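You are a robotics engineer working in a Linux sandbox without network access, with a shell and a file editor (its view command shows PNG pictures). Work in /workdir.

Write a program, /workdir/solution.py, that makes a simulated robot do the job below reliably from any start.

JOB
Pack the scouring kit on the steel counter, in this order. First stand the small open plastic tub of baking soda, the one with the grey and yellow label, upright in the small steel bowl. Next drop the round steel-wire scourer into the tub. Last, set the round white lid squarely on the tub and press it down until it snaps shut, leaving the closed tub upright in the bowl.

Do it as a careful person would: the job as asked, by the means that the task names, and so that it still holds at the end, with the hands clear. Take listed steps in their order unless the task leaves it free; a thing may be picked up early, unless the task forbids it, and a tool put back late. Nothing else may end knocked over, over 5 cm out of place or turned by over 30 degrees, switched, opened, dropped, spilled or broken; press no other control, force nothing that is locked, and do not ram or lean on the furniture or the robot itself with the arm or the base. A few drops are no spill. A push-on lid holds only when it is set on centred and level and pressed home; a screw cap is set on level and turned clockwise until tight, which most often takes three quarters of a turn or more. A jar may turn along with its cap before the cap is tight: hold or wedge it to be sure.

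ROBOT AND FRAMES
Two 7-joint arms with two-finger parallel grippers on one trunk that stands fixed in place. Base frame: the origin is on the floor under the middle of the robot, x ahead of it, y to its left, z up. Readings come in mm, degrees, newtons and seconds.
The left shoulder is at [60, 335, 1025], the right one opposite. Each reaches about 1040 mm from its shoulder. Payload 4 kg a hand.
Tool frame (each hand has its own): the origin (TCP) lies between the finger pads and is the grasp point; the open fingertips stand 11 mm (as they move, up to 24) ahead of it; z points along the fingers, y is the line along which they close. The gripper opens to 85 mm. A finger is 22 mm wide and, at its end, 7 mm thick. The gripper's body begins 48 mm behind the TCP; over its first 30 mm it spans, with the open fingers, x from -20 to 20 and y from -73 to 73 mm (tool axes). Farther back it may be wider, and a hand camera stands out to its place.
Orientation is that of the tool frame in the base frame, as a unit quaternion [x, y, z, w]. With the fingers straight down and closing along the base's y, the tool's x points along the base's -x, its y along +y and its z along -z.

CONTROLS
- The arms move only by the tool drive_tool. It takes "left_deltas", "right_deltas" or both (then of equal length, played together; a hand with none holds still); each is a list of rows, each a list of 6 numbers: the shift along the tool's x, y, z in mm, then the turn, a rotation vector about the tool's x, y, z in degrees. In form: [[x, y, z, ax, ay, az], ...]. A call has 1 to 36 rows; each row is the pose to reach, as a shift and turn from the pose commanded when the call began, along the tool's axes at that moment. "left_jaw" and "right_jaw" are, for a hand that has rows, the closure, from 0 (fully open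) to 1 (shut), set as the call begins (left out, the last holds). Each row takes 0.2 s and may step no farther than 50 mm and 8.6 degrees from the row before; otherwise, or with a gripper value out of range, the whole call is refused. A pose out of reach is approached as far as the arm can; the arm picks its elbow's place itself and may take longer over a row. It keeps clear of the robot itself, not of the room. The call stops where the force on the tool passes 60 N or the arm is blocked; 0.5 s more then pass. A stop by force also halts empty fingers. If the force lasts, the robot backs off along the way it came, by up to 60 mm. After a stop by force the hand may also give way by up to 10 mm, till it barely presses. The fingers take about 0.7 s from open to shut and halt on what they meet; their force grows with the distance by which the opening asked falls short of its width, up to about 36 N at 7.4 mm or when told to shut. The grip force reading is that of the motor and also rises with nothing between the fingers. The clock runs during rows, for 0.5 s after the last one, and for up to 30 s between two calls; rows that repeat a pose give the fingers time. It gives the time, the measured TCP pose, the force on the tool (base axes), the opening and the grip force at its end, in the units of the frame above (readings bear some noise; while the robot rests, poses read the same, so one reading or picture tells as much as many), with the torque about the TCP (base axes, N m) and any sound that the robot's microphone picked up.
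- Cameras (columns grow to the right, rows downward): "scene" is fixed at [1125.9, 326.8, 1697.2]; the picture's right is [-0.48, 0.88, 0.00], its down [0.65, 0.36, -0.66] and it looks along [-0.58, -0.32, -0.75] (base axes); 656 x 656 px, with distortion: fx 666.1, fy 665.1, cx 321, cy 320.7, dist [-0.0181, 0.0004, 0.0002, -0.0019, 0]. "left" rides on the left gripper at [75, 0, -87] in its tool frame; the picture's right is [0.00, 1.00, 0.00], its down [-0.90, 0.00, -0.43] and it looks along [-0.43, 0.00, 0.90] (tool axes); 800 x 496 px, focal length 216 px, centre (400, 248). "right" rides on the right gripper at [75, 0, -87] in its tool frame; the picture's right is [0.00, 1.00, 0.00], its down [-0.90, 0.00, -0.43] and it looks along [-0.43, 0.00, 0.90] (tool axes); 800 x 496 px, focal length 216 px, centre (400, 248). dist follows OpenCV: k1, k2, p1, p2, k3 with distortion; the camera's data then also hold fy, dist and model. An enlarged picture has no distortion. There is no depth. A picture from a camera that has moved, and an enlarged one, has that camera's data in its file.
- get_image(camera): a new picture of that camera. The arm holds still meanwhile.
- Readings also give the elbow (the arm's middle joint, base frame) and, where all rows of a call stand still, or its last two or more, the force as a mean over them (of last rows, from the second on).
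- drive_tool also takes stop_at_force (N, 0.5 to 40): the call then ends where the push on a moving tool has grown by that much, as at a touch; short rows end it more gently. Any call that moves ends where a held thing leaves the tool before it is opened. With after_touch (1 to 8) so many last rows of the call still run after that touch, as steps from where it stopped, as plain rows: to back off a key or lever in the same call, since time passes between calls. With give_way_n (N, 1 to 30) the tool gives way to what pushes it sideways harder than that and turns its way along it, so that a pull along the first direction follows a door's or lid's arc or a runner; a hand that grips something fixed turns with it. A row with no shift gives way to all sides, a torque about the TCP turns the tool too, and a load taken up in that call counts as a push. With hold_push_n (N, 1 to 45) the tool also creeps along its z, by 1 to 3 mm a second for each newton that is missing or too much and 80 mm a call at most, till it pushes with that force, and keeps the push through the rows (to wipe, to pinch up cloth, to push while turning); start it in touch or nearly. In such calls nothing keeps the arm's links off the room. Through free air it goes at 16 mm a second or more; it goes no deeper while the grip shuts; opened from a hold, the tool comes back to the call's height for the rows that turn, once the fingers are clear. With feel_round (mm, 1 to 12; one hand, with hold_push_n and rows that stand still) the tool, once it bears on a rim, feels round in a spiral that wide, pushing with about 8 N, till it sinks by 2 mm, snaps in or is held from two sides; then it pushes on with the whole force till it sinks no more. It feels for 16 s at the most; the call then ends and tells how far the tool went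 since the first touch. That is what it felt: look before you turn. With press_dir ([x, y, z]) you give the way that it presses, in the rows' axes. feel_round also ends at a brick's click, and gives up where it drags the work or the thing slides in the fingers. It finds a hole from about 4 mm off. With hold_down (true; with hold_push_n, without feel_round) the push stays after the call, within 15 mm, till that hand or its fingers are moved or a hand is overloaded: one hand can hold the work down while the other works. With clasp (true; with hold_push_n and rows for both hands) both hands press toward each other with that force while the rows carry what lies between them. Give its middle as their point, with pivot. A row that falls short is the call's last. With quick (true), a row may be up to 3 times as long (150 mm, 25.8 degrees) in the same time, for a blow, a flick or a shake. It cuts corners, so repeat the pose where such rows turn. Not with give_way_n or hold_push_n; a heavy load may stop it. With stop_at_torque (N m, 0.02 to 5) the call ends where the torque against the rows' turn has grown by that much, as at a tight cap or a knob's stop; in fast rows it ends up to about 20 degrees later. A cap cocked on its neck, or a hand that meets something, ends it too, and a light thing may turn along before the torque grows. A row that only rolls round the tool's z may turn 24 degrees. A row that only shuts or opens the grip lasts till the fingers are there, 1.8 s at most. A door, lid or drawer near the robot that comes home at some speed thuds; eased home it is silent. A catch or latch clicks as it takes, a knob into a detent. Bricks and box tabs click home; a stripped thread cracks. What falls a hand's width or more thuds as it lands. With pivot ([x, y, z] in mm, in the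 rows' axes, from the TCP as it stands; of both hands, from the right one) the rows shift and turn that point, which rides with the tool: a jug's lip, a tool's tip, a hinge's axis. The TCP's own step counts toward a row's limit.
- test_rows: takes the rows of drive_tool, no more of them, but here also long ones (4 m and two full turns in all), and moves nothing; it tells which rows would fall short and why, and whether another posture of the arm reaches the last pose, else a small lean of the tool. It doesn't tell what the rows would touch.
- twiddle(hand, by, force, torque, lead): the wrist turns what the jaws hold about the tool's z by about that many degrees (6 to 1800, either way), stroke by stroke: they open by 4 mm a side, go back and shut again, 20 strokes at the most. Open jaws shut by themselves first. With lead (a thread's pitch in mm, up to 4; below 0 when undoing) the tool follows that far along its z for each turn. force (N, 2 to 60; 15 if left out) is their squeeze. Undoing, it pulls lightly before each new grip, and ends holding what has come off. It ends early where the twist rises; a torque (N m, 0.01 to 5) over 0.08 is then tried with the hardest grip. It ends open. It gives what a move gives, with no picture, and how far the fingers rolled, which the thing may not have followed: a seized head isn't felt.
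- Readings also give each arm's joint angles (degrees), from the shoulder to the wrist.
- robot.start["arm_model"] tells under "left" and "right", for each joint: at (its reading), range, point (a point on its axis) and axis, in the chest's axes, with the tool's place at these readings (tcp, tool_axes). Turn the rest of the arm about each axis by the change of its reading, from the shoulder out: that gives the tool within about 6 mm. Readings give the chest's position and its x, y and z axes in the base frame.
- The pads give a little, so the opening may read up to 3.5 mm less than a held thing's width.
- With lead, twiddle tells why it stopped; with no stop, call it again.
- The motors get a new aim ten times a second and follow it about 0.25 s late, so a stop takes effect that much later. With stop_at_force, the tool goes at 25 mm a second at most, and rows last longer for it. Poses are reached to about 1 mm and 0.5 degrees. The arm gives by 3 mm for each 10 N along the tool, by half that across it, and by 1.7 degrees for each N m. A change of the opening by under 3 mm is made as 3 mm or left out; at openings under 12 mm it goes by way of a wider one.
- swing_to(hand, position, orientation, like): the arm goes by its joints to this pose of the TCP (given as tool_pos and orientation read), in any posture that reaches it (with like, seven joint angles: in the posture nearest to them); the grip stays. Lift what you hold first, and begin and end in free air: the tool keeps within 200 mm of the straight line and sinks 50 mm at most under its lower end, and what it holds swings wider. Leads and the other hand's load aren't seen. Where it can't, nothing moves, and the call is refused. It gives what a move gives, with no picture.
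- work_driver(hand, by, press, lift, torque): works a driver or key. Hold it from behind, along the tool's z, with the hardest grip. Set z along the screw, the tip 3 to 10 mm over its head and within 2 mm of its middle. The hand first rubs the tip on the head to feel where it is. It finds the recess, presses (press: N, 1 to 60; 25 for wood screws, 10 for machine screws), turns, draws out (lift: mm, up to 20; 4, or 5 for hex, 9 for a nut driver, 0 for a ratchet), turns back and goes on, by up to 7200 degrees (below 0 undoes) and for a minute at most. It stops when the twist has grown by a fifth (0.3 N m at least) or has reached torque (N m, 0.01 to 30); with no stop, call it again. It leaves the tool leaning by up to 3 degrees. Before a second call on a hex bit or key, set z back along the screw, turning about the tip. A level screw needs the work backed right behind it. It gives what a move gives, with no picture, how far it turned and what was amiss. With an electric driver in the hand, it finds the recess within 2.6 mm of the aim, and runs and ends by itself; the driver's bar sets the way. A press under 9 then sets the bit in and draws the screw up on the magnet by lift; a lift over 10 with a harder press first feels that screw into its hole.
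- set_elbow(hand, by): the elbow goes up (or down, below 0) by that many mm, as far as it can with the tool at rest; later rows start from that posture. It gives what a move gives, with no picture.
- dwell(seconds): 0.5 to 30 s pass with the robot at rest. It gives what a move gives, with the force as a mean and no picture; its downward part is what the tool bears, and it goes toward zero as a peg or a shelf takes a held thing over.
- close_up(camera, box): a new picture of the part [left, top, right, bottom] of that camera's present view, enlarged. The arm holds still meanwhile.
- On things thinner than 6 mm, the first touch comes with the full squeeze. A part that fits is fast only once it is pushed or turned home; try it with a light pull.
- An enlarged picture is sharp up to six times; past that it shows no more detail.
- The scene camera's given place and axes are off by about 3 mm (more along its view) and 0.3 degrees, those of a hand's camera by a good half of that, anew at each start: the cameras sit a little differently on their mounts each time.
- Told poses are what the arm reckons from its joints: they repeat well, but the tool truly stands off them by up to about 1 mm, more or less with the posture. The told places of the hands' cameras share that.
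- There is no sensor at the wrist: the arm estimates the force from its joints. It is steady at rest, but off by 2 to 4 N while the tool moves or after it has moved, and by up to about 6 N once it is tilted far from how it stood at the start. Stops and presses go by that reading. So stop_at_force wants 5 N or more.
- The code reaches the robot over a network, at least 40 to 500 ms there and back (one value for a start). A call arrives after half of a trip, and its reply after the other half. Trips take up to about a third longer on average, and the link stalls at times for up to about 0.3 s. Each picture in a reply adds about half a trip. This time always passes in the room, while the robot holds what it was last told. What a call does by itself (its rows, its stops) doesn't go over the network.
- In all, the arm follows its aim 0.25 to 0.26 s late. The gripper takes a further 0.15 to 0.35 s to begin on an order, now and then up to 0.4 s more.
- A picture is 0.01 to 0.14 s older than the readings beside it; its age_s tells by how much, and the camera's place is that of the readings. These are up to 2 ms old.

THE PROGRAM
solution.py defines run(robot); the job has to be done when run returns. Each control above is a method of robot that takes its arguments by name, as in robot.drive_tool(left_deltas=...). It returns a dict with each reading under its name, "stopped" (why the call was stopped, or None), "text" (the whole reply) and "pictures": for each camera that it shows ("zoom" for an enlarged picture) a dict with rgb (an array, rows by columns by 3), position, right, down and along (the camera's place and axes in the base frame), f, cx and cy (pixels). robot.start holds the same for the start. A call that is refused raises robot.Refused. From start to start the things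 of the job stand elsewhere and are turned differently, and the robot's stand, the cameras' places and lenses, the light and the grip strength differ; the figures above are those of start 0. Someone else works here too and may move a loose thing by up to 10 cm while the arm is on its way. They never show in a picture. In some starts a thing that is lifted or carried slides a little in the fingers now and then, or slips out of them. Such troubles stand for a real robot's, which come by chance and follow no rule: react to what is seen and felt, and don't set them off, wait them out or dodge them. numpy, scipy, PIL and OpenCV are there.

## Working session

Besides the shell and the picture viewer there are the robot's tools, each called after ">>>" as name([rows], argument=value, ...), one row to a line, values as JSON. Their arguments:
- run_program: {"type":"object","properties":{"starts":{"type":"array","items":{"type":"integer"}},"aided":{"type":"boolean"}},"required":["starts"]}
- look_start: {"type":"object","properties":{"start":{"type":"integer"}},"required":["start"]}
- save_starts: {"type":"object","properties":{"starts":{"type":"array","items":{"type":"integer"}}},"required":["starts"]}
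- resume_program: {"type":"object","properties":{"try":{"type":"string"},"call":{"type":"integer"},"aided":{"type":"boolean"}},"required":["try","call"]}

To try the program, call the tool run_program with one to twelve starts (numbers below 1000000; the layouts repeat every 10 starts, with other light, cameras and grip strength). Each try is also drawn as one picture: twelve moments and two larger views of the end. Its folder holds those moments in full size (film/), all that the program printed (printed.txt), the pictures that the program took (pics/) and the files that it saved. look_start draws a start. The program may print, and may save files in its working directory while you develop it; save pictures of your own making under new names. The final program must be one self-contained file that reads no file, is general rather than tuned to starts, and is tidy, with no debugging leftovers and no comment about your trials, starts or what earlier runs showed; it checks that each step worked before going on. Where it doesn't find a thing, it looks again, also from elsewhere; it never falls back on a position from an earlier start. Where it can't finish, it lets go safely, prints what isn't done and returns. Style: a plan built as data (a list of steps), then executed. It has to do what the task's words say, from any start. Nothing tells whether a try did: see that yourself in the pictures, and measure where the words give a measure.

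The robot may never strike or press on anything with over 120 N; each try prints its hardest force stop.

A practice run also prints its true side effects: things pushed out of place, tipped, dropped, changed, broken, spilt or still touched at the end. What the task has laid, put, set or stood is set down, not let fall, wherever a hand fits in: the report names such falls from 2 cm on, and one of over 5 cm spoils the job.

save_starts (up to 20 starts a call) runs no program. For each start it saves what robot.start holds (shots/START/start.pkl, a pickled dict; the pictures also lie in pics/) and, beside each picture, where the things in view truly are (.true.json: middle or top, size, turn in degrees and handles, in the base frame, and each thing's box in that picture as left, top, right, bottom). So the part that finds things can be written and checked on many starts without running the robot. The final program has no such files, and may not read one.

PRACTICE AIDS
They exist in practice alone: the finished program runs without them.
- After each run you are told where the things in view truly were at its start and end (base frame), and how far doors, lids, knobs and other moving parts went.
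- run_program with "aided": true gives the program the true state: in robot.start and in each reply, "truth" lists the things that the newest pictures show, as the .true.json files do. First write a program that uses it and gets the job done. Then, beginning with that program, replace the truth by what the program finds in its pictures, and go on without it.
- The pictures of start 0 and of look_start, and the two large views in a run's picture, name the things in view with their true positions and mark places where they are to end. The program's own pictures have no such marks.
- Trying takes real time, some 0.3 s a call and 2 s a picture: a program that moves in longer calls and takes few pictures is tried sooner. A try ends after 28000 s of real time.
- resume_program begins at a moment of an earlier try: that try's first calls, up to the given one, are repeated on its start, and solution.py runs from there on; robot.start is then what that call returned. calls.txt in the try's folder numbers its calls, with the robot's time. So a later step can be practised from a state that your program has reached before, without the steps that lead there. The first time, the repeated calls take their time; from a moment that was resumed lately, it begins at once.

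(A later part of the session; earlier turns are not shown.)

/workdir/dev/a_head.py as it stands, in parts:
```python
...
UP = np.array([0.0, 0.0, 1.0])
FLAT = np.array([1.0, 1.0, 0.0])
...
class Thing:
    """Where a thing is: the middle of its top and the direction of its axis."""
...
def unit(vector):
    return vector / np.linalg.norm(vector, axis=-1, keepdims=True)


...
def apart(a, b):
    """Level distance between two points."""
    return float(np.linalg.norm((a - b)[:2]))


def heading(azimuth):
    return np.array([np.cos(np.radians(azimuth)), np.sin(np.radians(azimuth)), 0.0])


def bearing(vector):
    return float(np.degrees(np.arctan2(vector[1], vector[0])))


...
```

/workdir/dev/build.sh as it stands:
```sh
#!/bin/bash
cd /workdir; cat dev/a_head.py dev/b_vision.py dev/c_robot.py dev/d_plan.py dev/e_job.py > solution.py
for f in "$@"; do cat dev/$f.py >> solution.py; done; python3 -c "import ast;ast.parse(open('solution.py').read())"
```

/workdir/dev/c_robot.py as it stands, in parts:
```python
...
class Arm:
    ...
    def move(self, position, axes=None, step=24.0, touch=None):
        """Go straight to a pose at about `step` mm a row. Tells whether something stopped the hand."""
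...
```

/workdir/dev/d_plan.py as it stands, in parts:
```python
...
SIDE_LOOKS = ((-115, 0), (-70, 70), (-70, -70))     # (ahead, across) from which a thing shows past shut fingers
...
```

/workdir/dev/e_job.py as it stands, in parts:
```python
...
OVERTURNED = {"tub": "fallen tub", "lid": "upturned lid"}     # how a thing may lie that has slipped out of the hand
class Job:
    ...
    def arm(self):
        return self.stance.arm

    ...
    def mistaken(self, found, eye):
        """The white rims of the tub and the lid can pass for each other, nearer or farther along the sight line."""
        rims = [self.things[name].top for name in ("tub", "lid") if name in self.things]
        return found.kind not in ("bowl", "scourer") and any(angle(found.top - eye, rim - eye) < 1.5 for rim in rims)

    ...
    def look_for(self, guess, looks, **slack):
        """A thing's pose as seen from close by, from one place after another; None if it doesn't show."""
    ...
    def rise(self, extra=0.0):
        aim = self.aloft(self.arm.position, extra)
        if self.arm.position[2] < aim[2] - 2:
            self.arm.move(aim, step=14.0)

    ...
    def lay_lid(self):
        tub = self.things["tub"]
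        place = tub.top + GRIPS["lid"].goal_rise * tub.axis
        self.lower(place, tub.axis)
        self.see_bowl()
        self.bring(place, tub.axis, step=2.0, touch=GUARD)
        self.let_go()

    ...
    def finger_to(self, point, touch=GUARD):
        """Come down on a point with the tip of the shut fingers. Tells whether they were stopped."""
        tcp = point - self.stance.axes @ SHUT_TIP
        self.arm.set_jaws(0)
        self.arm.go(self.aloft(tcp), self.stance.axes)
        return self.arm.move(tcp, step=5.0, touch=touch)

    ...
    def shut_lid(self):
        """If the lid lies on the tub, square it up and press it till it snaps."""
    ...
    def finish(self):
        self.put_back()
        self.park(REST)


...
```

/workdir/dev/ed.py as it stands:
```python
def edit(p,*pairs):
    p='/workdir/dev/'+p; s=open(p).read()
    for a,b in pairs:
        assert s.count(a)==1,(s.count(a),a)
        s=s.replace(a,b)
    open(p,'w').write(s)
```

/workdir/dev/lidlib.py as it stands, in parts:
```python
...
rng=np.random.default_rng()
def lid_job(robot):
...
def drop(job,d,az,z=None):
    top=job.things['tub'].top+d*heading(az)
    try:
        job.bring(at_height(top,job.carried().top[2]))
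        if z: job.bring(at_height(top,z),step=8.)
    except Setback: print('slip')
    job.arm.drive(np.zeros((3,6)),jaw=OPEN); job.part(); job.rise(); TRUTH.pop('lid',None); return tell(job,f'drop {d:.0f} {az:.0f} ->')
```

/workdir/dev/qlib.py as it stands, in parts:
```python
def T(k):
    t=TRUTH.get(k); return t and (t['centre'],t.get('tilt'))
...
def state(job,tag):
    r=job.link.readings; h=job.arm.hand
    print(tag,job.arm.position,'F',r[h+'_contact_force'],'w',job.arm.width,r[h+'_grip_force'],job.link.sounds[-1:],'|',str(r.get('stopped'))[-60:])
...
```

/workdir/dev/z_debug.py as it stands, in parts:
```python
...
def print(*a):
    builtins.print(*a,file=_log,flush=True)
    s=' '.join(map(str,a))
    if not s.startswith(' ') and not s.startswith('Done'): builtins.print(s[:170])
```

```bash
cd /workdir/dev; sed -n 311,608p e_job.py
```

```text
            self.arm.move(self.arm.position + shift + UP, step=3.0, touch=2 * GUARD)
        self.source = replace(thing, top=thing.top + shift)

    def pick_up(self, name, goal, grasp):
        """Measure the goal while the hand is still empty, then take the thing and lift it."""
        self.choose(self.planner.carrying(name, goal))
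        self.arm.set_jaws(OPEN)
        self.look_at(goal, LOOKS)
        self.take(name, grasp)
        self.hold(self.source)
        self.arm.go(self.aloft(self.arm.position), step=14.0)
        self.see_load()
        self.rise(self.sag())
        self.stance = self.route.giving

    def set_upright(self, name, righting):
        """Take an overturned thing, turn it, stand it on its edge, and ease it down as the hand backs away."""
        self.choose(righting.routes(self.planner))
        self.arm.set_jaws(OPEN)
        self.take(name, righting.grasp)
        if not self.arm.move(self.aloft(self.arm.position), step=14.0):
            self.stance = self.route.giving
            spot = self.stance.point(self.source.middle, righting.drag)
            self.arm.move(self.aloft(spot + self.off_bowl(spot, 150)), self.stance.axes)
        if self.arm.grips_firmly:
            self.arm.move(at_height(self.arm.position, self.ground + righting.height), step=2.0, touch=TOUCH)
        self.arm.set_jaws(righting.opening)
        self.back_out(EASE_OFF)

    # ---- delivering

    def lower(self, top, axis=UP):
        """Carry the load level to above a place, and lower it to a little over it."""
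        self.bring(at_height(top, self.carried().top[2]), axis)
        self.see_load()
        self.bring(top + 14 * axis, axis, step=6.0, touch=GUARD)
        self.see_load()

    def put_back(self):
        """Set the load down where it was taken from."""
        if self.load:
            self.rise(self.sag())
            self.stance = self.route.taking
            place = self.source.top - self.stance.axes @ self.load.top
            self.arm.move(at_height(place, self.arm.position[2]), self.stance.axes)
            self.arm.move(place - 2 * UP, step=3.0, touch=GUARD)
            self.let_go()

    def let_go(self):
        """Open the jaws and back out; from a tub, below its neck."""
        sag = self.sag() if self.load.kind == "tub" else 0.0
        self.arm.set_jaws(OPEN)
        self.part()
        if sag > 3:
            self.arm.move(self.arm.position - sag * UP, step=2.0, touch=2 * GUARD)
        self.back_out()

    def seat(self):
        """The tub as it would stand in the middle of the bowl."""
        return Thing("tub", self.things["bowl"].top + GRIPS["tub"].goal_rise * UP)

    def stand_tub(self):
        self.lower(self.seat().top)
        self.see_bowl()
        self.bring(self.seat().top + 8 * UP, step=3.0, touch=GUARD)
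        self.restore_bowl()
        if not self.feel_down(18):
            raise Setback("nothing bears the tub")
        self.let_go()

    def restore_bowl(self):
        """If a fall has knocked the bowl aside, slide it back with the tub that hangs in it."""
        bowl = self.things["bowl"]
        if self.bowl_home and apart(self.bowl_home.top, bowl.top) > 30:
            way = FLAT * (self.bowl_home.top - bowl.top)
            self.arm.move(self.arm.position + way + BOWL_PLAY * unit(way), step=3.0, touch=2 * GUARD)
            self.arm.move(self.arm.position - BOWL_PLAY * unit(way), step=3.0)
            self.things["bowl"] = replace(bowl, top=at_height(self.carried().top, bowl.top[2]))

    def drop_scourer(self):
        """Let the scourer go where the opening fingers just clear the rim."""
        grip = GRIPS["scourer"]
        offset = (self.stance.axes @ self.load.top) @ heading(self.stance.azimuth)
        release = self.beside("tub", -offset, grip.goal_rise + grip.up)
        self.arm.go(self.aloft(release), self.stance.axes)
        self.arm.go(release, step=4.0, touch=GUARD)
        self.see_bowl()
        self.arm.set_jaws(OPEN)
        self.part()
        self.rise()

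    def lay_lid(self):
        tub = self.things["tub"]
        place = tub.top + GRIPS["lid"].goal_rise * tub.axis
        self.lower(place, tub.axis)
        self.see_bowl()
        self.bring(place, tub.axis, step=2.0, touch=GUARD)
        self.let_go()

    # ---- working with a fingertip

    def finger_to(self, point, touch=GUARD):
        """Come down on a point with the tip of the shut fingers. Tells whether they were stopped."""
        tcp = point - self.stance.axes @ SHUT_TIP
        self.arm.set_jaws(0)
        self.arm.go(self.aloft(tcp), self.stance.axes)
        return self.arm.move(tcp, step=5.0, touch=touch)

    def drag(self, point, shift):
        """Draw what lies at a point along under a light fingertip."""
        self.finger_to(point + 3 * UP)
        self.feel_down(14)
        self.arm.move(self.arm.position - UP)
        self.arm.move(self.arm.position + shift, step=1.0)

    def draw_lid_clear(self, shift):
        top = self.things["lid"].top
        outward = 20 * unit(FLAT * (top - self.things["bowl"].top))
        self.choose(route for route in self.planner.touching(top + outward, self.planner.all_but("lid"))
                    if route.giving.reaches(top + outward + shift + FINGERTIP.up * UP))
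        self.look_at("lid", SIDE_LOOKS)
        self.drag(self.things.pop("lid").top + outward, shift)

    def topple_lid(self):
        """Hook the top edge of a lid that leans on the bowl, and tip it over outwards."""
        lid = self.things.pop("lid")
        self.choose(self.planner.touching(lid.top + 40 * UP))
        bowl = self.look_at("bowl", SIDE_LOOKS)
        outward = unit(FLAT * (lid.top - bowl.top))
        self.finger_to(bowl.top + 58 * outward + 24 * UP)
        self.feel_down(10)
        self.arm.move(self.arm.position + 55 * outward + 9 * UP, step=2.0, touch=2 * GUARD)

    def square_lid(self, lid, tub):
        """Bring the lid to where its skirt drops over the rim: from far off by its low edge, else by its top."""
        self.look_at("bowl", SIDE_LOOKS)
        rim = self.seat().top + (tub.top - tub.middle) * FLAT
        offset = apart(lid.top, rim)
        way = -unit(FLAT * (lid.top - rim if offset > 4 else lid.axis - tub.axis))
        if offset < 18:
            self.drag(lid.top, (offset + 4) * way)
        else:
            self.finger_to(self.stance.point(rim - (offset + 70) * way, -5, up=-17))
            self.arm.move(self.arm.position + (offset + 3) * way, step=1.5, touch=GUARD)

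    def press_lid(self, lid, force):
        self.finger_to(self.stance.point(lid.top, -1, up=1.5))
        self.arm.drive(np.zeros((6, 6)), hold_push_n=force, press_dir=(-UP @ self.arm.axes).tolist())

    # ---- checking and finishing

    def upright_in_bowl(self, thing, lean):
        return apart(thing.top, self.look_at("bowl", SIDE_LOOKS).top) < 16 and thing.lean < lean

    def tub_stands(self):
        tub = self.look_for(self.seat(), SIDE_LOOKS, reach=20.0, lean=8.0)
        if tub:
            self.things["tub"] = tub
        return bool(tub) and self.upright_in_bowl(tub, 4.0)

    def covers_powder(self):
        tub = self.look_at("tub", SIDE_LOOKS)
        return bare_powder(self.camera.close_up(tub), tub) < 0.82

    def tuck_scourer(self):
        """If the scourer is in the tub, make sure that it lies below the rim."""
        if not self.covers_powder():
            return False
        if self.finger_to(self.things["tub"].top - 11 * UP, touch=15.0):
            raise Setback("the scourer sticks out")
        self.rise()
        return self.covers_powder()

    def shut_lid(self):
        """If the lid lies on the tub, square it up and press it till it snaps."""
        tub, forces, draws = self.things["tub"], [36, 45, 45], 0
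        laid = Thing("lid", tub.top + 6 * tub.axis, tub.axis)
        self.choose(self.planner.touching(laid.top))
        while lid := self.look_for(laid, SIDE_LOOKS, reach=42.0, lean=8.0):
            if self.link.heard("snap"):
                if not self.upright_in_bowl(lid, 8.0):
                    raise Failure("the shut tub is not upright in the bowl")
                return True
            if not forces:
                raise Failure("the lid does not snap shut")
            if angle(lid.axis, tub.axis) > 1.7 and draws < 4:
                self.square_lid(lid, tub)
                draws += 1
            else:
                self.press_lid(lid, forces.pop(0))
                draws = 0
            self.rise()
        if self.link.heard("snap"):
            raise Failure("the shut tub is not where it was")
        return False

    def has_landed(self, goal, check):
        """Whether the load left the hand at its goal and is as it should be there."""
        landed = self.parting is not None and apart(self.parting, self.things[goal].top) < 130
        if landed:
            self.stance = self.route.giving
            self.arm.set_jaws(OPEN)
            landed = check(self)
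        self.parting = None
        return landed

    def recover(self, setback):
        """Get clear after a setback, and forget what no longer holds."""
        if self.stance:
            self.rise()
        try:
            if self.load:
                self.see_load()
        except Lost as slip:
            setback = slip
        for name in setback.names:
            self.things.pop(name, None)
        self.misses += not isinstance(setback, Lost)
        return setback

    def finish(self):
        self.put_back()
        self.park(REST)


# --------------------------------------------------------------------------- the plan

@dataclass(frozen=True)
class Step:
    words: str
    thing: str
    goal: str
    grasp: callable      # closes the jaws on the thing, and tells whether they hold it
    deliver: callable    # takes it to its goal
    check: callable      # looks, finishes off, and tells whether the step is done


@dataclass(frozen=True)
class Righting:
    """How a thing is set right that has slipped out of the hand and overturned."""
    routes: callable
    grasp: callable
    height: float        # of the TCP over the counter when the thing is let go, at the least
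    opening: float       # of the jaws then
    drag: float          # how far the thing follows the hand as that backs away


PLAN = [
    Step("stand the tub in the bowl", "tub", "bowl", Job.grasp_tub, Job.stand_tub, Job.tub_stands),
    Step("drop the scourer into the tub", "scourer", "tub", Job.grasp_scourer, Job.drop_scourer, Job.tuck_scourer),
    Step("snap the lid onto the tub", "lid", "tub", Job.grasp_lid, Job.lay_lid, Job.shut_lid),
]
RIGHTINGS = {
    "fallen tub": Righting(Planner.raising_tub, Job.grasp_fallen_tub, height=33, opening=OPEN, drag=0),
    "upturned lid": Righting(Planner.turning_lid, Job.grasp_upturned_lid, height=79, opening=22, drag=45),
}
TRIES = 12


def carry_out(job, step):
    for _ in range(TRIES):
        try:
            job.put_back()
            job.find("bowl")
            job.find(step.goal)
            if job.has_landed(step.goal, step.check):
                return
            kind = job.find(step.thing).kind
            if kind == "leaning lid":
                print("Tipping the lid off the bowl.")
                job.topple_lid()
            elif step.thing == "lid" and (shift := job.planner.clearing()).any():
                print("Drawing the lid into the open.")
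                job.draw_lid_clear(shift)
            elif kind in RIGHTINGS:
                print(f"Setting the {kind} right.")
                job.set_upright(step.thing, RIGHTINGS[kind])
            else:
                job.pick_up(step.thing, step.goal, step.grasp)
                step.deliver(job)
        except Setback as setback:
            print(f"Trying again to {step.words}: {job.recover(setback)}.")
    raise Failure("too many tries")


def run(robot):
    job, undone = Job(robot), list(PLAN)
    try:
        job.survey()
        while undone:
            carry_out(job, undone[0])
            print(f"Done: {undone.pop(0).words}.")
    except Failure as failure:
        print(f"Not done ({failure}): " + "; ".join(step.words for step in undone))
    try:
        job.finish()
    except Setback as setback:
        print(f"The hands are not clear: {setback}.")
```

```bash
cd /workdir/dev; cat z_debug.py; echo -----; cat qlib.py; echo -----; cat lidlib.py; echo -----; cat k.py; echo -----; cat q15.py; echo ----; cat ed.py; cat mont.py
```

```text
# ---------------- dev only
np.set_printoptions(precision=1, suppress=True, linewidth=170)
_N = {'baking soda tub': 'tub', 'small steel bowl': 'bowl', 'steel scourer': 'scourer', 'lid': 'lid'}
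_N0=dict(_N)
TRUTH = {}; _N['tub/cap']='lid'; _n = [0]; _last=[None]
_call = Link.call
def _dcall(self, control, **a):
    r = _call(self, control, **a); _n[0] += 1
    for t in r.get('truth') or []:
        if t['name'] in _N: TRUTH[_N[t['name']]] = t
    if control == 'drive_tool' and (r.get('stopped') or r.get('heard') or 'hold_push_n' in a):
        h = 'left' if 'left_deltas' in a else 'right'
        print(f'   [{_n[0]}] stop', r[h + '_tool_pos'], 'F', r[h + '_contact_force'], 'w', r[h + '_grip_width'], r[h + '_grip_force'], str(r.get('stopped')).split('hand): ')[-1][:200 if 'hold_push_n' in a else 40], r.get('heard') or '')
    return r
Link.call = _dcall
def _tr(kind):
    t = TRUTH.get(kind.split()[-1])
    return None if not t else (np.array(t['centre'], float), t.get('tilt'), t.get('top_z'))
def _rep(fit):
    def w(view, guess, **s):
        f = fit(view, guess, **s); t = _tr(guess.kind); mid = (f.top + f.foot) / 2
        print(f'   [{_n[0]}] see {guess.kind} {f.support:.2f}', mid, 'lean', np.degrees(f.axis[:2]) if f.lean<45 else round(bearing(f.axis)), *(('err', mid - t[0], 'tilt', t[1], t[2] or '') if t else ()))
        return f
    return w
_ll=leaning_lid
def leaning_lid(v,b):
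    f=_ll(v,b); print('leaning?',round(f.support,2),round(bearing(f.top-b.top))); return f
fit_rings=_rep(fit_rings); fit_scourer=_rep(fit_scourer); fit_fallen=_rep(fit_fallen)
def _wrap(name, after):
    fn = getattr(Job, name)
    def w(self, *a, **k):
        r = fn(self, *a, **k); after(self, *a); return r
    setattr(Job, name, w)
def _st(self, *a): r=self.route; print(f' [{_n[0]}] route', r.taking.arm.hand, np.array([r.taking.azimuth, r.taking.tilt, r.taking.roll]), np.array([r.giving.azimuth, r.giving.tilt, r.giving.roll]), 'cost', round(r.cost,1), 'ground', round(self.ground, 1))
_wrap('choose', _st)
_cf=Arm.can_follow
def _dcf(self,p):
    r=_cf(self,p)
    if not r: print('unreachable',self.hand,self.link.readings['text'][:120])
    return r
Arm.can_follow=_dcf
_sb=Job.see_bowl
def _dsb(self): print('   see_bowl'); _sb(self)
Job.see_bowl=_dsb
_wrap('see_load', lambda s: print('     load', s.load.top @ s.arm.axes.T @ np.array([heading(s.stance.azimuth), s.stance.axes[:,1], UP]).T, 'w', s.arm.width, 'gf', s.link.readings[s.arm.hand + '_grip_force']))

_wrap('square_lid', lambda s,l,t: print('squared: off',l.top-t.top,'tilt',np.degrees(l.axis-t.axis)[:2]))
_wrap('press_lid', lambda s,l,f: print(' pressed' if f==36 else 'pressed',f,'tip off',s.arm.position+s.arm.axes@SHUT_TIP-l.top))
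_cj=Job.close_jaws
def _dcj(s,g):
    s.arm.set_jaws(g.closing); w=s.arm.width; print(' ' if w>=g.width else 'pinch',w,s.link.readings[s.arm.hand+'_grip_force'],TRUTH.get('lid',{}).get('yaw'),s.stance.azimuth); return _cj(s,g)
Job.close_jaws=_dcj
_wrap('let_go', lambda s: print('     let go w',s.arm.width))
_cal=Camera.calibrate
def _dcal(self): _cal(self); print('   mount',self.name,self.mount,round(float(self.mount_score),2))
Camera.calibrate=_dcal
_bp=bare_powder
def bare_powder(v,t):
    r=_bp(v,t); print('   bare',round(r,2),TRUTH.get('scourer',{}).get('centre'),TRUTH.get('scourer',{}).get('top_z')); return r
_fin=Job.finish
def _dfin(self):
    _fin(self); self.cameras['scene'].picture(); print('END snap',self.link.heard('snap'),*[(k,TRUTH[k]['centre'],TRUTH[k].get('tilt')) for k in ('tub','bowl','lid') if k in TRUTH])
Job.finish=_dfin
def _after(tag):
    def f(s,*a): s.rise(); s.pictures(); print(tag,*a,T2('lid'),T2('bowl'))
    return f
def T2(k): return k in TRUTH and (TRUTH[k]['centre'],TRUTH[k].get('tilt'))
_wrap('topple_lid',_after('toppled')); _wrap('draw_lid_clear',_after('drawn'))
_su=Job.set_upright
def _dsu(self,name,*a):
    _su(self,name,*a); self.cameras['scene'].picture(); print('righted',TRUTH[name]['centre'],TRUTH[name].get('tilt'))
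Job.set_upright=_dsu
_rec=Job.recover
def _drec(self,s):
    r=_rec(self,s); self.cameras['scene'].picture()
    if 'slipped' in str(r): print(f'[{_n[0]}] after slip',self.parting,*[(k,TRUTH[k]['centre'],TRUTH[k].get('tilt')) for k in str(r).split()[1:2] if k in TRUTH])
    return r
Job.recover=_drec
import builtins
_log=open('log.txt','w')
def print(*a):
    builtins.print(*a,file=_log,flush=True)
    s=' '.join(map(str,a))
    if not s.startswith(' ') and not s.startswith('Done'): builtins.print(s[:170])
-----
def T(k):
    t=TRUTH.get(k); return t and (t['centre'],t.get('tilt'))
def setup(robot,hand,az,tilt,mount,ground=804.):
    job=Job(robot); job.ground=ground; arm=job.arms[HANDS.index(hand)]; job.stance=Stance(arm,az,tilt)
    job.camera.mount=np.array(mount); job.camera.picture(); return job
def state(job,tag):
    r=job.link.readings; h=job.arm.hand
    print(tag,job.arm.position,'F',r[h+'_contact_force'],'w',job.arm.width,r[h+'_grip_force'],job.link.sounds[-1:],'|',str(r.get('stopped'))[-60:])
def rel(job,tag,lid,tub):
    if not lid: print(tag,'unseen',T('lid')); return
    B=np.array([heading(job.stance.azimuth),job.stance.axes[:,1],UP])
    print(tag,'off',B@(lid.top-tub.top),'tilt',np.degrees(B@(lid.axis-tub.axis))[:2],'sup',round(lid.support,2),T('lid'),T('tub'),T('bowl'))
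-----
# resume 049_start53@109, 54@108, 55@109, 57@134 (lid lifted)
STATES={53:('right',33.75,33.75,(804,92),(518,203),[76.6,-1.8,-87.6],[74.3,2.2,-86.2]),
 54:('left',-33.75,-11.25,(859,296),(690,247),[73.1,0,-86.7],[75.6,-1.4,-84.3]),
 55:('right',33.75,33.75,(759,-35),(674,203),[75.5,-2,-85.6],[73,2.2,-85.3]),
 57:('right',56.25,33.75,(793,172),(627,304),[74.3,2.1,-86.3],[75.9,-.6,-90.2])}
rng=np.random.default_rng()
def lid_job(robot):
    import json; from PIL import Image
    s=min(STATES,key=lambda s:apart(np.array(robot.start[STATES[s][0]+'_tool_pos']),np.array([*STATES[s][4],0])+[-20,-12,0]))
    hand,a0,a1,b,h,ml,mr=STATES[s]
    job=setup(robot,hand,a0,60,ml,803.5); job.cameras['left'].mount=np.array(ml,float); job.cameras['right'].mount=np.array(mr,float); job.pictures()
    ref=f'/workdir/runs/049_start{s}/pics/007_scene'
    d=json.load(open(ref+'.json')); d['rgb']=np.array(Image.open(ref+'.png').convert('RGB')); job.untouched=View(d)
    job.things={'bowl':Thing('bowl',np.array([*b,873.2])),'tub':Thing('tub',np.array([*b,895.5]))}
    job.route=Route(0,job.stance,replace(job.stance,azimuth=a1),[])
    job.source=Thing('lid',np.array([*h,813.6])); job.hold(Thing('lid',job.stance.point(job.arm.position,25,up=-7.5)))
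    job.stance=job.route.giving
    return job
def tell(job,tag):
    job.link.call('dwell',seconds=2); job.pictures()
    if 'lid' not in TRUTH: print(tag,'lid unseen'); return None,None
    c=np.array(TRUTH['lid']['centre'])
    print(tag,'r',round(apart(c,job.things['tub'].top)),'az',round(bearing(c-job.things['tub'].top)),T('lid'),T('tub')); return c,TRUTH['lid']['tilt']
def drop(job,d,az,z=None):
    top=job.things['tub'].top+d*heading(az)
    try:
        job.bring(at_height(top,job.carried().top[2]))
        if z: job.bring(at_height(top,z),step=8.)
    except Setback: print('slip')
    job.arm.drive(np.zeros((3,6)),jaw=OPEN); job.part(); job.rise(); TRUTH.pop('lid',None); return tell(job,f'drop {d:.0f} {az:.0f} ->')
-----
def DROP(job):
    az=bearing(job.source.top-job.things['tub'].top)+rng.uniform(-25,25)
    drop(job,*((rng.uniform(18,34),rng.uniform(0,360)) if MODE==0 else (rng.uniform(38,80),az) if MODE==1 else (rng.uniform(38,110),az+180)))
MODE=0
-----
def run(robot):
    job=lid_job(robot); DROP(job)
    try: carry_out(job,PLAN[2]); print('DONE')
    except Failure as f: print('FAILED',f)
    job.finish()
----
def edit(p,*pairs):
    p='/workdir/dev/'+p; s=open(p).read()
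    for a,b in pairs:
        assert s.count(a)==1,(s.count(a),a)
        s=s.replace(a,b)
    open(p,'w').write(s)
import sys,glob,numpy as np
from PIL import Image, ImageDraw
def mont(fs,out='v.png',cols=3,w=600):
    ims=[]
    for f in fs:
        im=Image.open(f).convert('RGB') if isinstance(f,str) else Image.fromarray(f)
        im=im.resize((w,int(im.height*w/im.width)),Image.LANCZOS)
        if isinstance(f,str): ImageDraw.Draw(im).text((3,3),f[-28:],fill=(255,255,0))
        ims.append(im)
    rows=[ims[i:i+cols] for i in range(0,len(ims),cols)]
    H=sum(max(i.height for i in r) for r in rows)
    M=Image.new('RGB',(cols*w,H)); y=0
    for r in rows:
        for k,i in enumerate(r): M.paste(i,(k*w,y))
        y+=max(i.height for i in r)
    M.save(out)
if __name__=='__main__':
    mont(sys.argv[3:],cols=int(sys.argv[1]),w=int(sys.argv[2]))
```

```bash
cd /workdir/dev; python3 - <<'E'
from ed import edit
edit('e_job.py',('''        """The white rims of the tub and the lid can pass for each other, nearer or farther along the sight line."""
        rims = [self.things[name].top for name in ("tub", "lid") if name in self.things]
''','''        """White rims can pass for each other along the sight line, and the bowl for what lies overturned."""
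        if found.kind in OVERTURNED.values() and apart(found.middle, self.things["bowl"].top) < 88:
            return True
        rims = [self.things[name].top for name in ("tub", "lid") if name in self.things]
'''))
E
cat > k.py <<'E'
def DROP(job):
    az=bearing(job.source.top-job.things['tub'].top)+rng.uniform(-25,25)
    drop(job,*((rng.uniform(12,32),rng.uniform(0,360)) if MODE==0 else (rng.uniform(38,80),az) if MODE==1 else (rng.uniform(38,110),az+180)))
MODE=0
E
./build.sh z_debug qlib lidlib k q15
```

```text
(no output)
```

>>> resume_program(try="049_start53", call=109, aided=true)

```text
start 53: the program ran to its end; ended at 403 s after 164 calls; force stops 0; side effects: none; picture: runs/085_start53/film.png
truly, at the start (base frame, mm): baking soda tub middle [654.0, -219.0, 847.0], turned -14.0 degrees; small steel bowl middle [810.0, 90.0, 839.0], turned -25.0 degrees; steel scourer middle [670.0, -90.0, 822.0], turned 31.0 degrees; lid middle [513.0, 200.0, 809.0], turned -90.0 degrees
truly, at the end (base frame, mm): baking soda tub middle [805.0, 91.0, 853.0], turned 7.0 degrees; small steel bowl middle [805.0, 91.0, 839.0], turned -25.0 degrees; steel scourer middle [802.0, 91.0, 850.0]
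drop 26 179 -> r 82 az 178 ([722.0, 95.0, 848.0], 63) ([804.0, 92.0, 853.0], 0)
leaning? 0.76 176
Tipping the lid off the bowl.
toppled ([645.0, 89.0, 809.0], 180) ([804.0, 92.0, 839.0], 0)
leaning? 0.18 152
Setting the upturned lid right.
righted [607.0, 103.0, 809.0] 0
DONE
END snap True ('tub', [805.0, 91.0, 853.0], 1) ('bowl', [805.0, 91.0, 839.0], 0) ('lid', [805.0, 92.0, 895.0], 1)
```

```bash
cd /workdir/dev; cat > k.py <<'E'
def DROP(job):
    az=bearing(job.source.top-job.things['tub'].top)+rng.uniform(-25,25)
    drop(job,*((rng.uniform(14,33),rng.uniform(0,360),915) if MODE==0 else (rng.uniform(38,80),az) if MODE==1 else (rng.uniform(38,110),az+180)))
MODE=0
E
./build.sh z_debug qlib lidlib k q15
```

```text
(no output)
```

>>> resume_program(try="049_start53", call=109, aided=true)

```text
start 53: the program ran to its end; ended at 407 s after 171 calls; force stops 0; side effects: none; picture: runs/086_start53/film.png
truly, at the start (base frame, mm): baking soda tub middle [654.0, -219.0, 847.0], turned -14.0 degrees; small steel bowl middle [810.0, 90.0, 839.0], turned -25.0 degrees; steel scourer middle [670.0, -90.0, 822.0], turned 31.0 degrees; lid middle [513.0, 200.0, 809.0], turned -90.0 degrees
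truly, at the end (base frame, mm): baking soda tub middle [805.0, 91.0, 853.0], turned 8.0 degrees; small steel bowl middle [805.0, 91.0, 839.0], turned -25.0 degrees; steel scourer middle [802.0, 91.0, 850.0]
drop 28 96 -> r 79 az 86 ([809.0, 171.0, 849.0], 67) ([804.0, 92.0, 853.0], 0)
leaning? 0.56 84
Tipping the lid off the bowl.
toppled ([825.0, 229.0, 809.0], 180) ([804.0, 92.0, 839.0], 0)
leaning? 0.18 -80
Setting the upturned lid right.
righted [853.0, 263.0, 809.0] 0
pinch 81.6 17.3 155.0 -11.25
DONE
END snap True ('tub', [805.0, 91.0, 853.0], 1) ('bowl', [805.0, 91.0, 839.0], 0) ('lid', [805.0, 92.0, 895.0], 1)
```

>>> resume_program(try="049_start54", call=108, aided=true)

```text
start 54: the program ran to its end; ended at 442 s after 162 calls; force stops 0; side effects: none; picture: runs/087_start54/film.png
truly, at the start (base frame, mm): baking soda tub middle [693.0, 85.0, 847.0], turned -143.0 degrees; small steel bowl middle [865.0, 295.0, 839.0], turned -118.0 degrees; steel scourer middle [824.0, -186.0, 822.0], turned -128.0 degrees; lid middle [685.0, 250.0, 809.0], turned -90.0 degrees
truly, at the end (base frame, mm): baking soda tub middle [860.0, 296.0, 853.0], turned -141.0 degrees; small steel bowl middle [860.0, 296.0, 839.0], turned -118.0 degrees; steel scourer middle [860.0, 297.0, 870.0]
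drop 27 95 -> r 79 az 95 ([852.0, 375.0, 849.0], 66) ([859.0, 296.0, 853.0], 1)
leaning? 0.55 92
Tipping the lid off the bowl.
toppled ([847.0, 445.0, 809.0], 180) ([859.0, 296.0, 839.0], 0)
leaning? 0.22 176
Setting the upturned lid right.
righted [854.0, 470.0, 809.0] 0
DONE
END snap True ('tub', [860.0, 296.0, 853.0], 1) ('bowl', [860.0, 296.0, 839.0], 0) ('lid', [860.0, 296.0, 895.0], 1)
```

>>> resume_program(try="049_start55", call=109, aided=true)

```text
start 55: the program ran to its end; ended at 335 s after 76 calls; force stops 0; side effects: none; picture: runs/088_start55/film.png
truly, at the start (base frame, mm): baking soda tub middle [620.0, 0.0, 847.0], turned -171.0 degrees; small steel bowl middle [763.0, -36.0, 839.0], turned -91.0 degrees; steel scourer middle [762.0, -475.0, 822.0], turned 82.0 degrees
truly, at the end (base frame, mm): baking soda tub middle [758.0, -35.0, 853.0], turned -173.0 degrees; small steel bowl middle [759.0, -35.0, 839.0], turned -93.0 degrees
drop 16 218 -> r 18 az -153 ([743.0, -43.0, 898.0], 10) ([759.0, -35.0, 853.0], 2)
squared: off [-16.8 -10.1   6. ] tilt [-22.1 -19. ]
squared: off [-5.9 -3.9  7.3] tilt [-7.3 -3.7]
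squared: off [-4.7 -2.5  4. ] tilt [-4.9 -1.3]
squared: off [-6.7 -2.7  4.6] tilt [-6.2 -2. ]
DONE
END snap True ('tub', [758.0, -35.0, 853.0], 6) ('bowl', [759.0, -35.0, 839.0], 0) ('lid', [754.0, -36.0, 894.0], 6)
```

>>> resume_program(try="049_start57", call=134, aided=true)

```text
start 57: the program ran to its end; ended at 608 s after 201 calls; force stops 0; side effects: none; picture: runs/089_start57/film.png
truly, at the start (base frame, mm): baking soda tub middle [827.0, -165.0, 847.0], turned 49.0 degrees; small steel bowl middle [798.0, 170.0, 839.0], turned -80.0 degrees; steel scourer middle [741.0, -327.0, 822.0], turned -34.0 degrees; lid middle [624.0, 300.0, 809.0], turned -90.0 degrees
truly, at the end (base frame, mm): baking soda tub middle [794.0, 171.0, 853.0], turned 70.0 degrees; small steel bowl middle [793.0, 171.0, 839.0], turned -79.0 degrees; steel scourer middle [793.0, 172.0, 863.0]
drop 31 75 -> r 79 az 78 ([809.0, 249.0, 849.0], 68) ([793.0, 172.0, 853.0], 1)
leaning? 0.55 80
Tipping the lid off the bowl.
toppled ([830.0, 317.0, 815.0], 173) ([793.0, 172.0, 839.0], 0)
leaning? 0.26 68
Setting the upturned lid right.
righted [856.0, 337.0, 809.0] 0
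pinch 80.9 16.9 178.0 -11.25
[145] after slip [844.3 339.8 969.1] ('lid', [869.0, 335.0, 809.0], 0)
Trying again to snap the lid onto the tub: the lid slipped out of the fingers.
DONE
END snap True ('tub', [794.0, 171.0, 853.0], 1) ('bowl', [793.0, 171.0, 839.0], 0) ('lid', [794.0, 172.0, 895.0], 1)
```

```bash
cd /workdir; ls runs/088_start55; cut -c1-190 runs/088_start55/log.txt | head -70
```

```text
calls.txt
film
film.png
log.txt
pics
printed.txt
solution.py
drop 16 218 -> r 18 az -153 ([743.0, -43.0, 898.0], 10) ([759.0, -35.0, 853.0], 2)
 [15] route right [33.8 25.   0. ] [33.8 25.   0. ] cost 0.3 ground 803.5
   [17] see lid 1.00 [744.  -43.5 897.3] lean [-22.1 -19. ] err [ 1.  -0.5 -0.7] tilt 10 
   [19] see bowl 1.00 [759.2 -36.1 840.4] lean [-0.  0.] err [ 0.2 -1.1  1.4] tilt 0 
squared: off [-16.8 -10.1   6. ] tilt [-22.1 -19. ]
   [27] see lid 1.00 [753.7 -38.6 898. ] lean [-7.3 -3.7] err [ 0.7 -0.6  0. ] tilt 8 
   [29] see bowl 1.00 [758.6 -36.3 840.6] lean [-0.  0.] err [-0.4 -1.3  1.6] tilt 0 
   [34] stop [753.0, -39.0, 929.5] F [1.0, 1.2, 0.0] w 0.0 28.3 the force on the tool changed by as much 
squared: off [-5.9 -3.9  7.3] tilt [-7.3 -3.7]
   [39] see lid 1.00 [754.7 -37.4 894.7] lean [-4.9 -1.3] err [ 0.7 -0.4 -1.3] tilt 5 
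   [41] see bowl 1.00 [758.4 -36.5 840.2] lean [-0.  0.] err [ 0.4 -1.5  1.2] tilt 0 
   [46] stop [754.5, -37.4, 926.8] F [2.4, 1.6, 1.4] w 0.0 25.0 the force on the tool changed by as much 
squared: off [-4.7 -2.5  4. ] tilt [-4.9 -1.3]
   [51] see lid 1.00 [752.8 -37.5 895.3] lean [-6.2 -2. ] err [ 0.8 -0.5  0.3] tilt 6 
   [53] see bowl 1.00 [758.1 -36.1 840. ] lean [-0.1  0. ] err [ 0.1 -1.1  1. ] tilt 0 
   [58] stop [751.9, -36.3, 926.6] F [0.2, 1.4, 3.0] w 0.0 28.6 the force on the tool changed by as much 
squared: off [-6.7 -2.7  4.6] tilt [-6.2 -2. ]
   [63] see lid 1.00 [754.  -36.9 895.5] lean [-5.8 -1.8] err [1.  0.1 0.5] tilt 6 
   [68] stop [753.2, -37.2, 924.8] F [-6.5, -0.9, 31.8] w 0.0 25.1 None snap
 pressed 36 tip off [ 0.7  0.4 -2.3]
   [71] see lid 1.00 [754.7 -36.8 894.1] lean [-5.5 -1.7] err [ 0.7 -0.8  0.1] tilt 6 
   [73] see bowl 1.00 [759. -36. 840.] lean [-0.1  0. ] err [-0. -1.  1.] tilt 0 
DONE
END snap True ('tub', [758.0, -35.0, 853.0], 6) ('bowl', [759.0, -35.0, 839.0], 0) ('lid', [754.0, -36.0, 894.0], 6)
```

View /workdir/runs/088_start55/film.png

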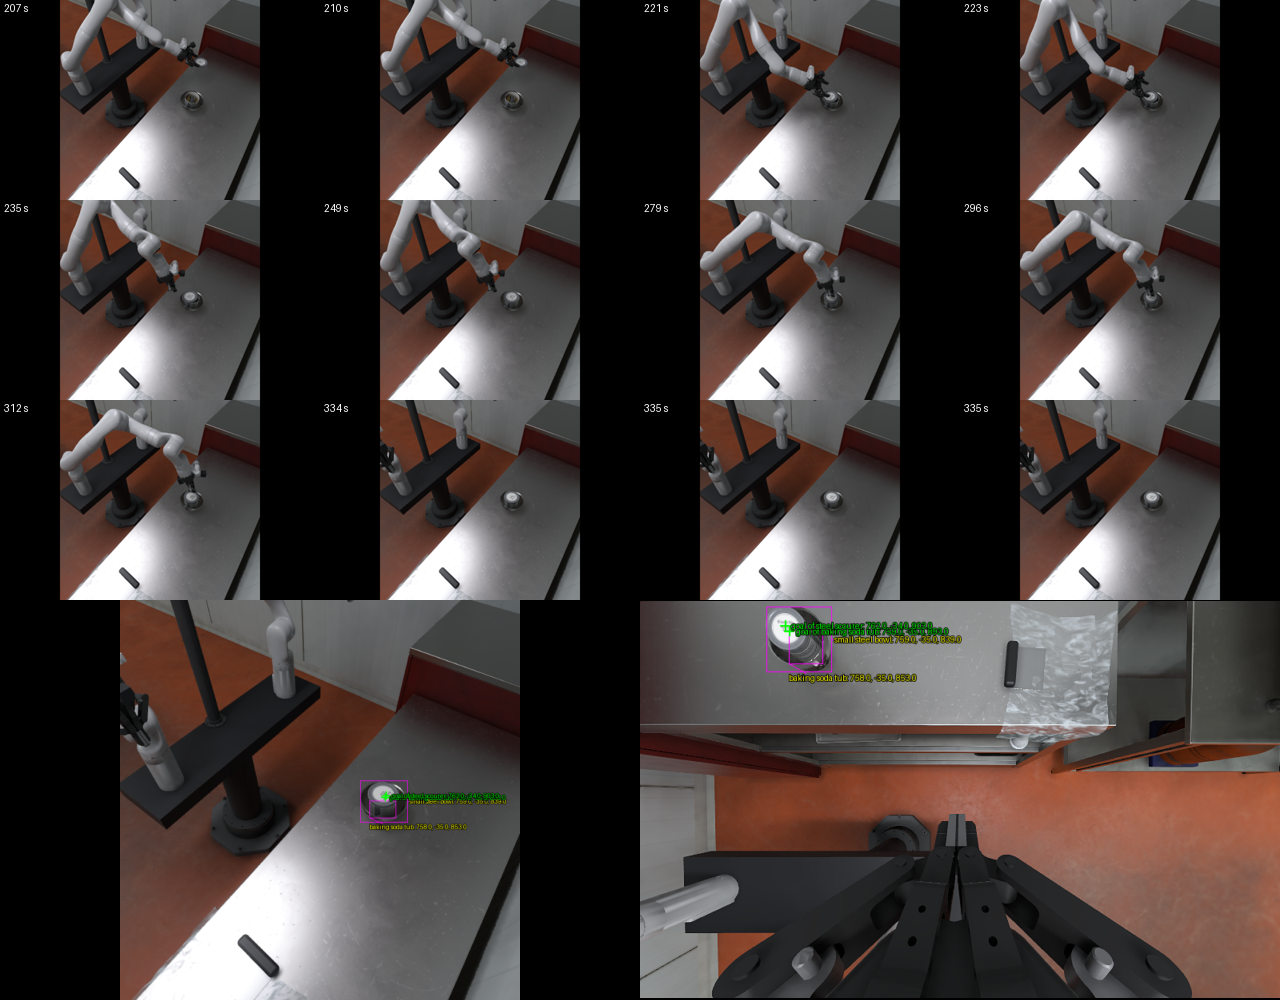

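```bash
cd /workdir/dev
cat > q18.py <<'E'
def run(robot):
    job=lid_job(robot)
    job.lay_lid(); job.stance=job.route.giving; job.shut_lid()
    laid=Thing('lid',job.things['tub'].top+4*UP)
    def look(tag):
        job.rise(); lid=job.look_for(laid,SIDE_LOOKS,reach=20.,lean=8.)
        print(tag,'lean',np.degrees(lid.axis[:2]),'top',lid.top,T('tub'),T('bowl')); return lid
    lid=look('shut')
    for az in (rng.uniform(0,360),rng.uniform(0,360)):
        job.finger_to(lid.top+38*heading(az)+3*UP); job.arm.move(job.arm.position-8.5*UP,step=.7,touch=25.); state(job,'tilting')
        lid=look(f'tilted {az:.0f}')
        for k in range(2):
            if lid.lean<2: break
            high=-unit(FLAT*lid.axis)
            job.finger_to(lid.top+38*high+9*UP); job.arm.move(job.arm.position-10*UP,step=.7,touch=25.); state(job,'levelling')
            lid=look('levelled')
    job.finish()
E
./build.sh z_debug qlib lidlib q18
```

```text
(no output)
```

>>> resume_program(try="049_start55", call=109, aided=true)

```text
start 55: the program ran to its end; ended at 316 s after 60 calls; force stops 0; side effects: none; picture: runs/090_start55/film.png
truly, at the start (base frame, mm): baking soda tub middle [620.0, 0.0, 847.0], turned -171.0 degrees; small steel bowl middle [763.0, -36.0, 839.0], turned -91.0 degrees; steel scourer middle [762.0, -475.0, 822.0], turned 82.0 degrees
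truly, at the end (base frame, mm): baking soda tub middle [759.0, -35.0, 853.0], turned -174.0 degrees; small steel bowl middle [759.0, -35.0, 839.0], turned -93.0 degrees; steel scourer middle [760.0, -34.0, 855.0]
squared: off [-0.2  0.8  6.9] tilt [-0.7  3.4]
shut lean [-1.2 -0.1] top [759.2 -35.5 898.9] ([759.0, -35.0, 853.0], 1) ([759.0, -35.0, 839.0], 0)
tilting [763.4   2.8 925.4] F [1.7, 1.8, 6.2] w 0.0 24.6 ['snap'] | None
tilted 83 lean [-1.1  0.9] top [759.6 -34.3 899.1] ([759.0, -35.0, 853.0], 1) ([759.0, -35.0, 839.0], 0)
tilting [724.1 -48.2 925.3] F [-0.4, 1.4, 5.8] w 0.0 24.9 ['snap'] | None
tilted 202 lean [-1.3  0.8] top [758.9 -34.3 899.1] ([759.0, -35.0, 853.0], 1) ([759.0, -35.0, 839.0], 0)
END snap True ('tub', [759.0, -35.0, 853.0], 1) ('bowl', [759.0, -35.0, 839.0], 0) ('lid', [758.0, -34.0, 895.0], 1)
```

```bash
cd /workdir/dev; sed -i 's/position-8.5\*UP/position-16*UP/; s/job.arm.position-10\*UP/job.arm.position-(12+2*k)*UP/' q18.py; ./build.sh z_debug qlib lidlib q18
```

```text
(no output)
```

>>> resume_program(try="049_start55", call=109, aided=true)

```text
start 55: the program ran to its end; ended at 377 s after 92 calls; force stops 0; side effects: none; picture: runs/091_start55/film.png
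truly, at the start (base frame, mm): baking soda tub middle [620.0, 0.0, 847.0], turned -171.0 degrees; small steel bowl middle [763.0, -36.0, 839.0], turned -91.0 degrees; steel scourer middle [762.0, -475.0, 822.0], turned 82.0 degrees
truly, at the end (base frame, mm): baking soda tub middle [758.0, -36.0, 853.0], turned -172.0 degrees; small steel bowl middle [758.0, -36.0, 839.0], turned -93.0 degrees; steel scourer middle [759.0, -35.0, 855.0]
squared: off [0.2 1.  7.6] tilt [0.4 3.6]
shut lean [-1.3 -0.1] top [759.2 -35.5 898.9] ([759.0, -35.0, 853.0], 1) ([759.0, -35.0, 839.0], 0)
tilting [780.7  -1.1 923.4] F [3.7, 3.9, 9.2] w 0.0 24.7 ['snap'] | None
tilted 57 lean [0.8 3.2] top [759.7 -33.  898.9] ([758.0, -35.0, 853.0], 3) ([758.0, -36.0, 839.0], 0)
levelling [750.4 -69.5 927.8] F [-0.2, 1.0, 5.0] w 0.0 24.9 ['snap'] | None
levelled lean [0.8 3.1] top [759.5 -33.3 899.2] ([758.0, -35.0, 853.0], 3) ([758.0, -36.0, 839.0], 0)
levelling [749.7 -70.5 927.6] F [-1.4, -0.7, 7.0] w 0.0 24.8 ['snap'] | None
levelled lean [0.9 2.9] top [759.6 -33.3 899.6] ([758.0, -36.0, 853.0], 3) ([758.0, -36.0, 839.0], 0)
tilting [755.5 -71.3 926.9] F [-1.8, -0.3, 15.2] w 0.0 24.9 ['snap'] | None
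tilted 263 lean [1.3 1.7] top [760.7 -34.5 899.1] ([758.0, -36.0, 853.0], 2) ([758.0, -36.0, 839.0], 0)
levelling [736.1 -65.  927.2] F [-1.8, 1.5, 7.5] w 0.0 24.2 ['snap'] | None
levelled lean [1.2 1.6] top [759.6 -34.8 899.2] ([758.0, -36.0, 853.0], 2) ([758.0, -36.0, 839.0], 0)
levelling [737.3 -66.1 927.2] F [-0.8, 0.1, 8.5] w 0.0 24.4 ['snap'] | None
levelled lean [1.1 1.4] top [759.8 -34.9 899.4] ([758.0, -36.0, 853.0], 2) ([758.0, -36.0, 839.0], 0)
END snap True ('tub', [758.0, -36.0, 853.0], 2) ('bowl', [758.0, -36.0, 839.0], 0) ('lid', [759.0, -35.0, 895.0], 2)
```

```bash
cd /workdir/dev; sed -i 's/^MODE=0/MODE=1/' k.py; ./build.sh z_debug qlib lidlib k q15
```

```text
(no output)
```

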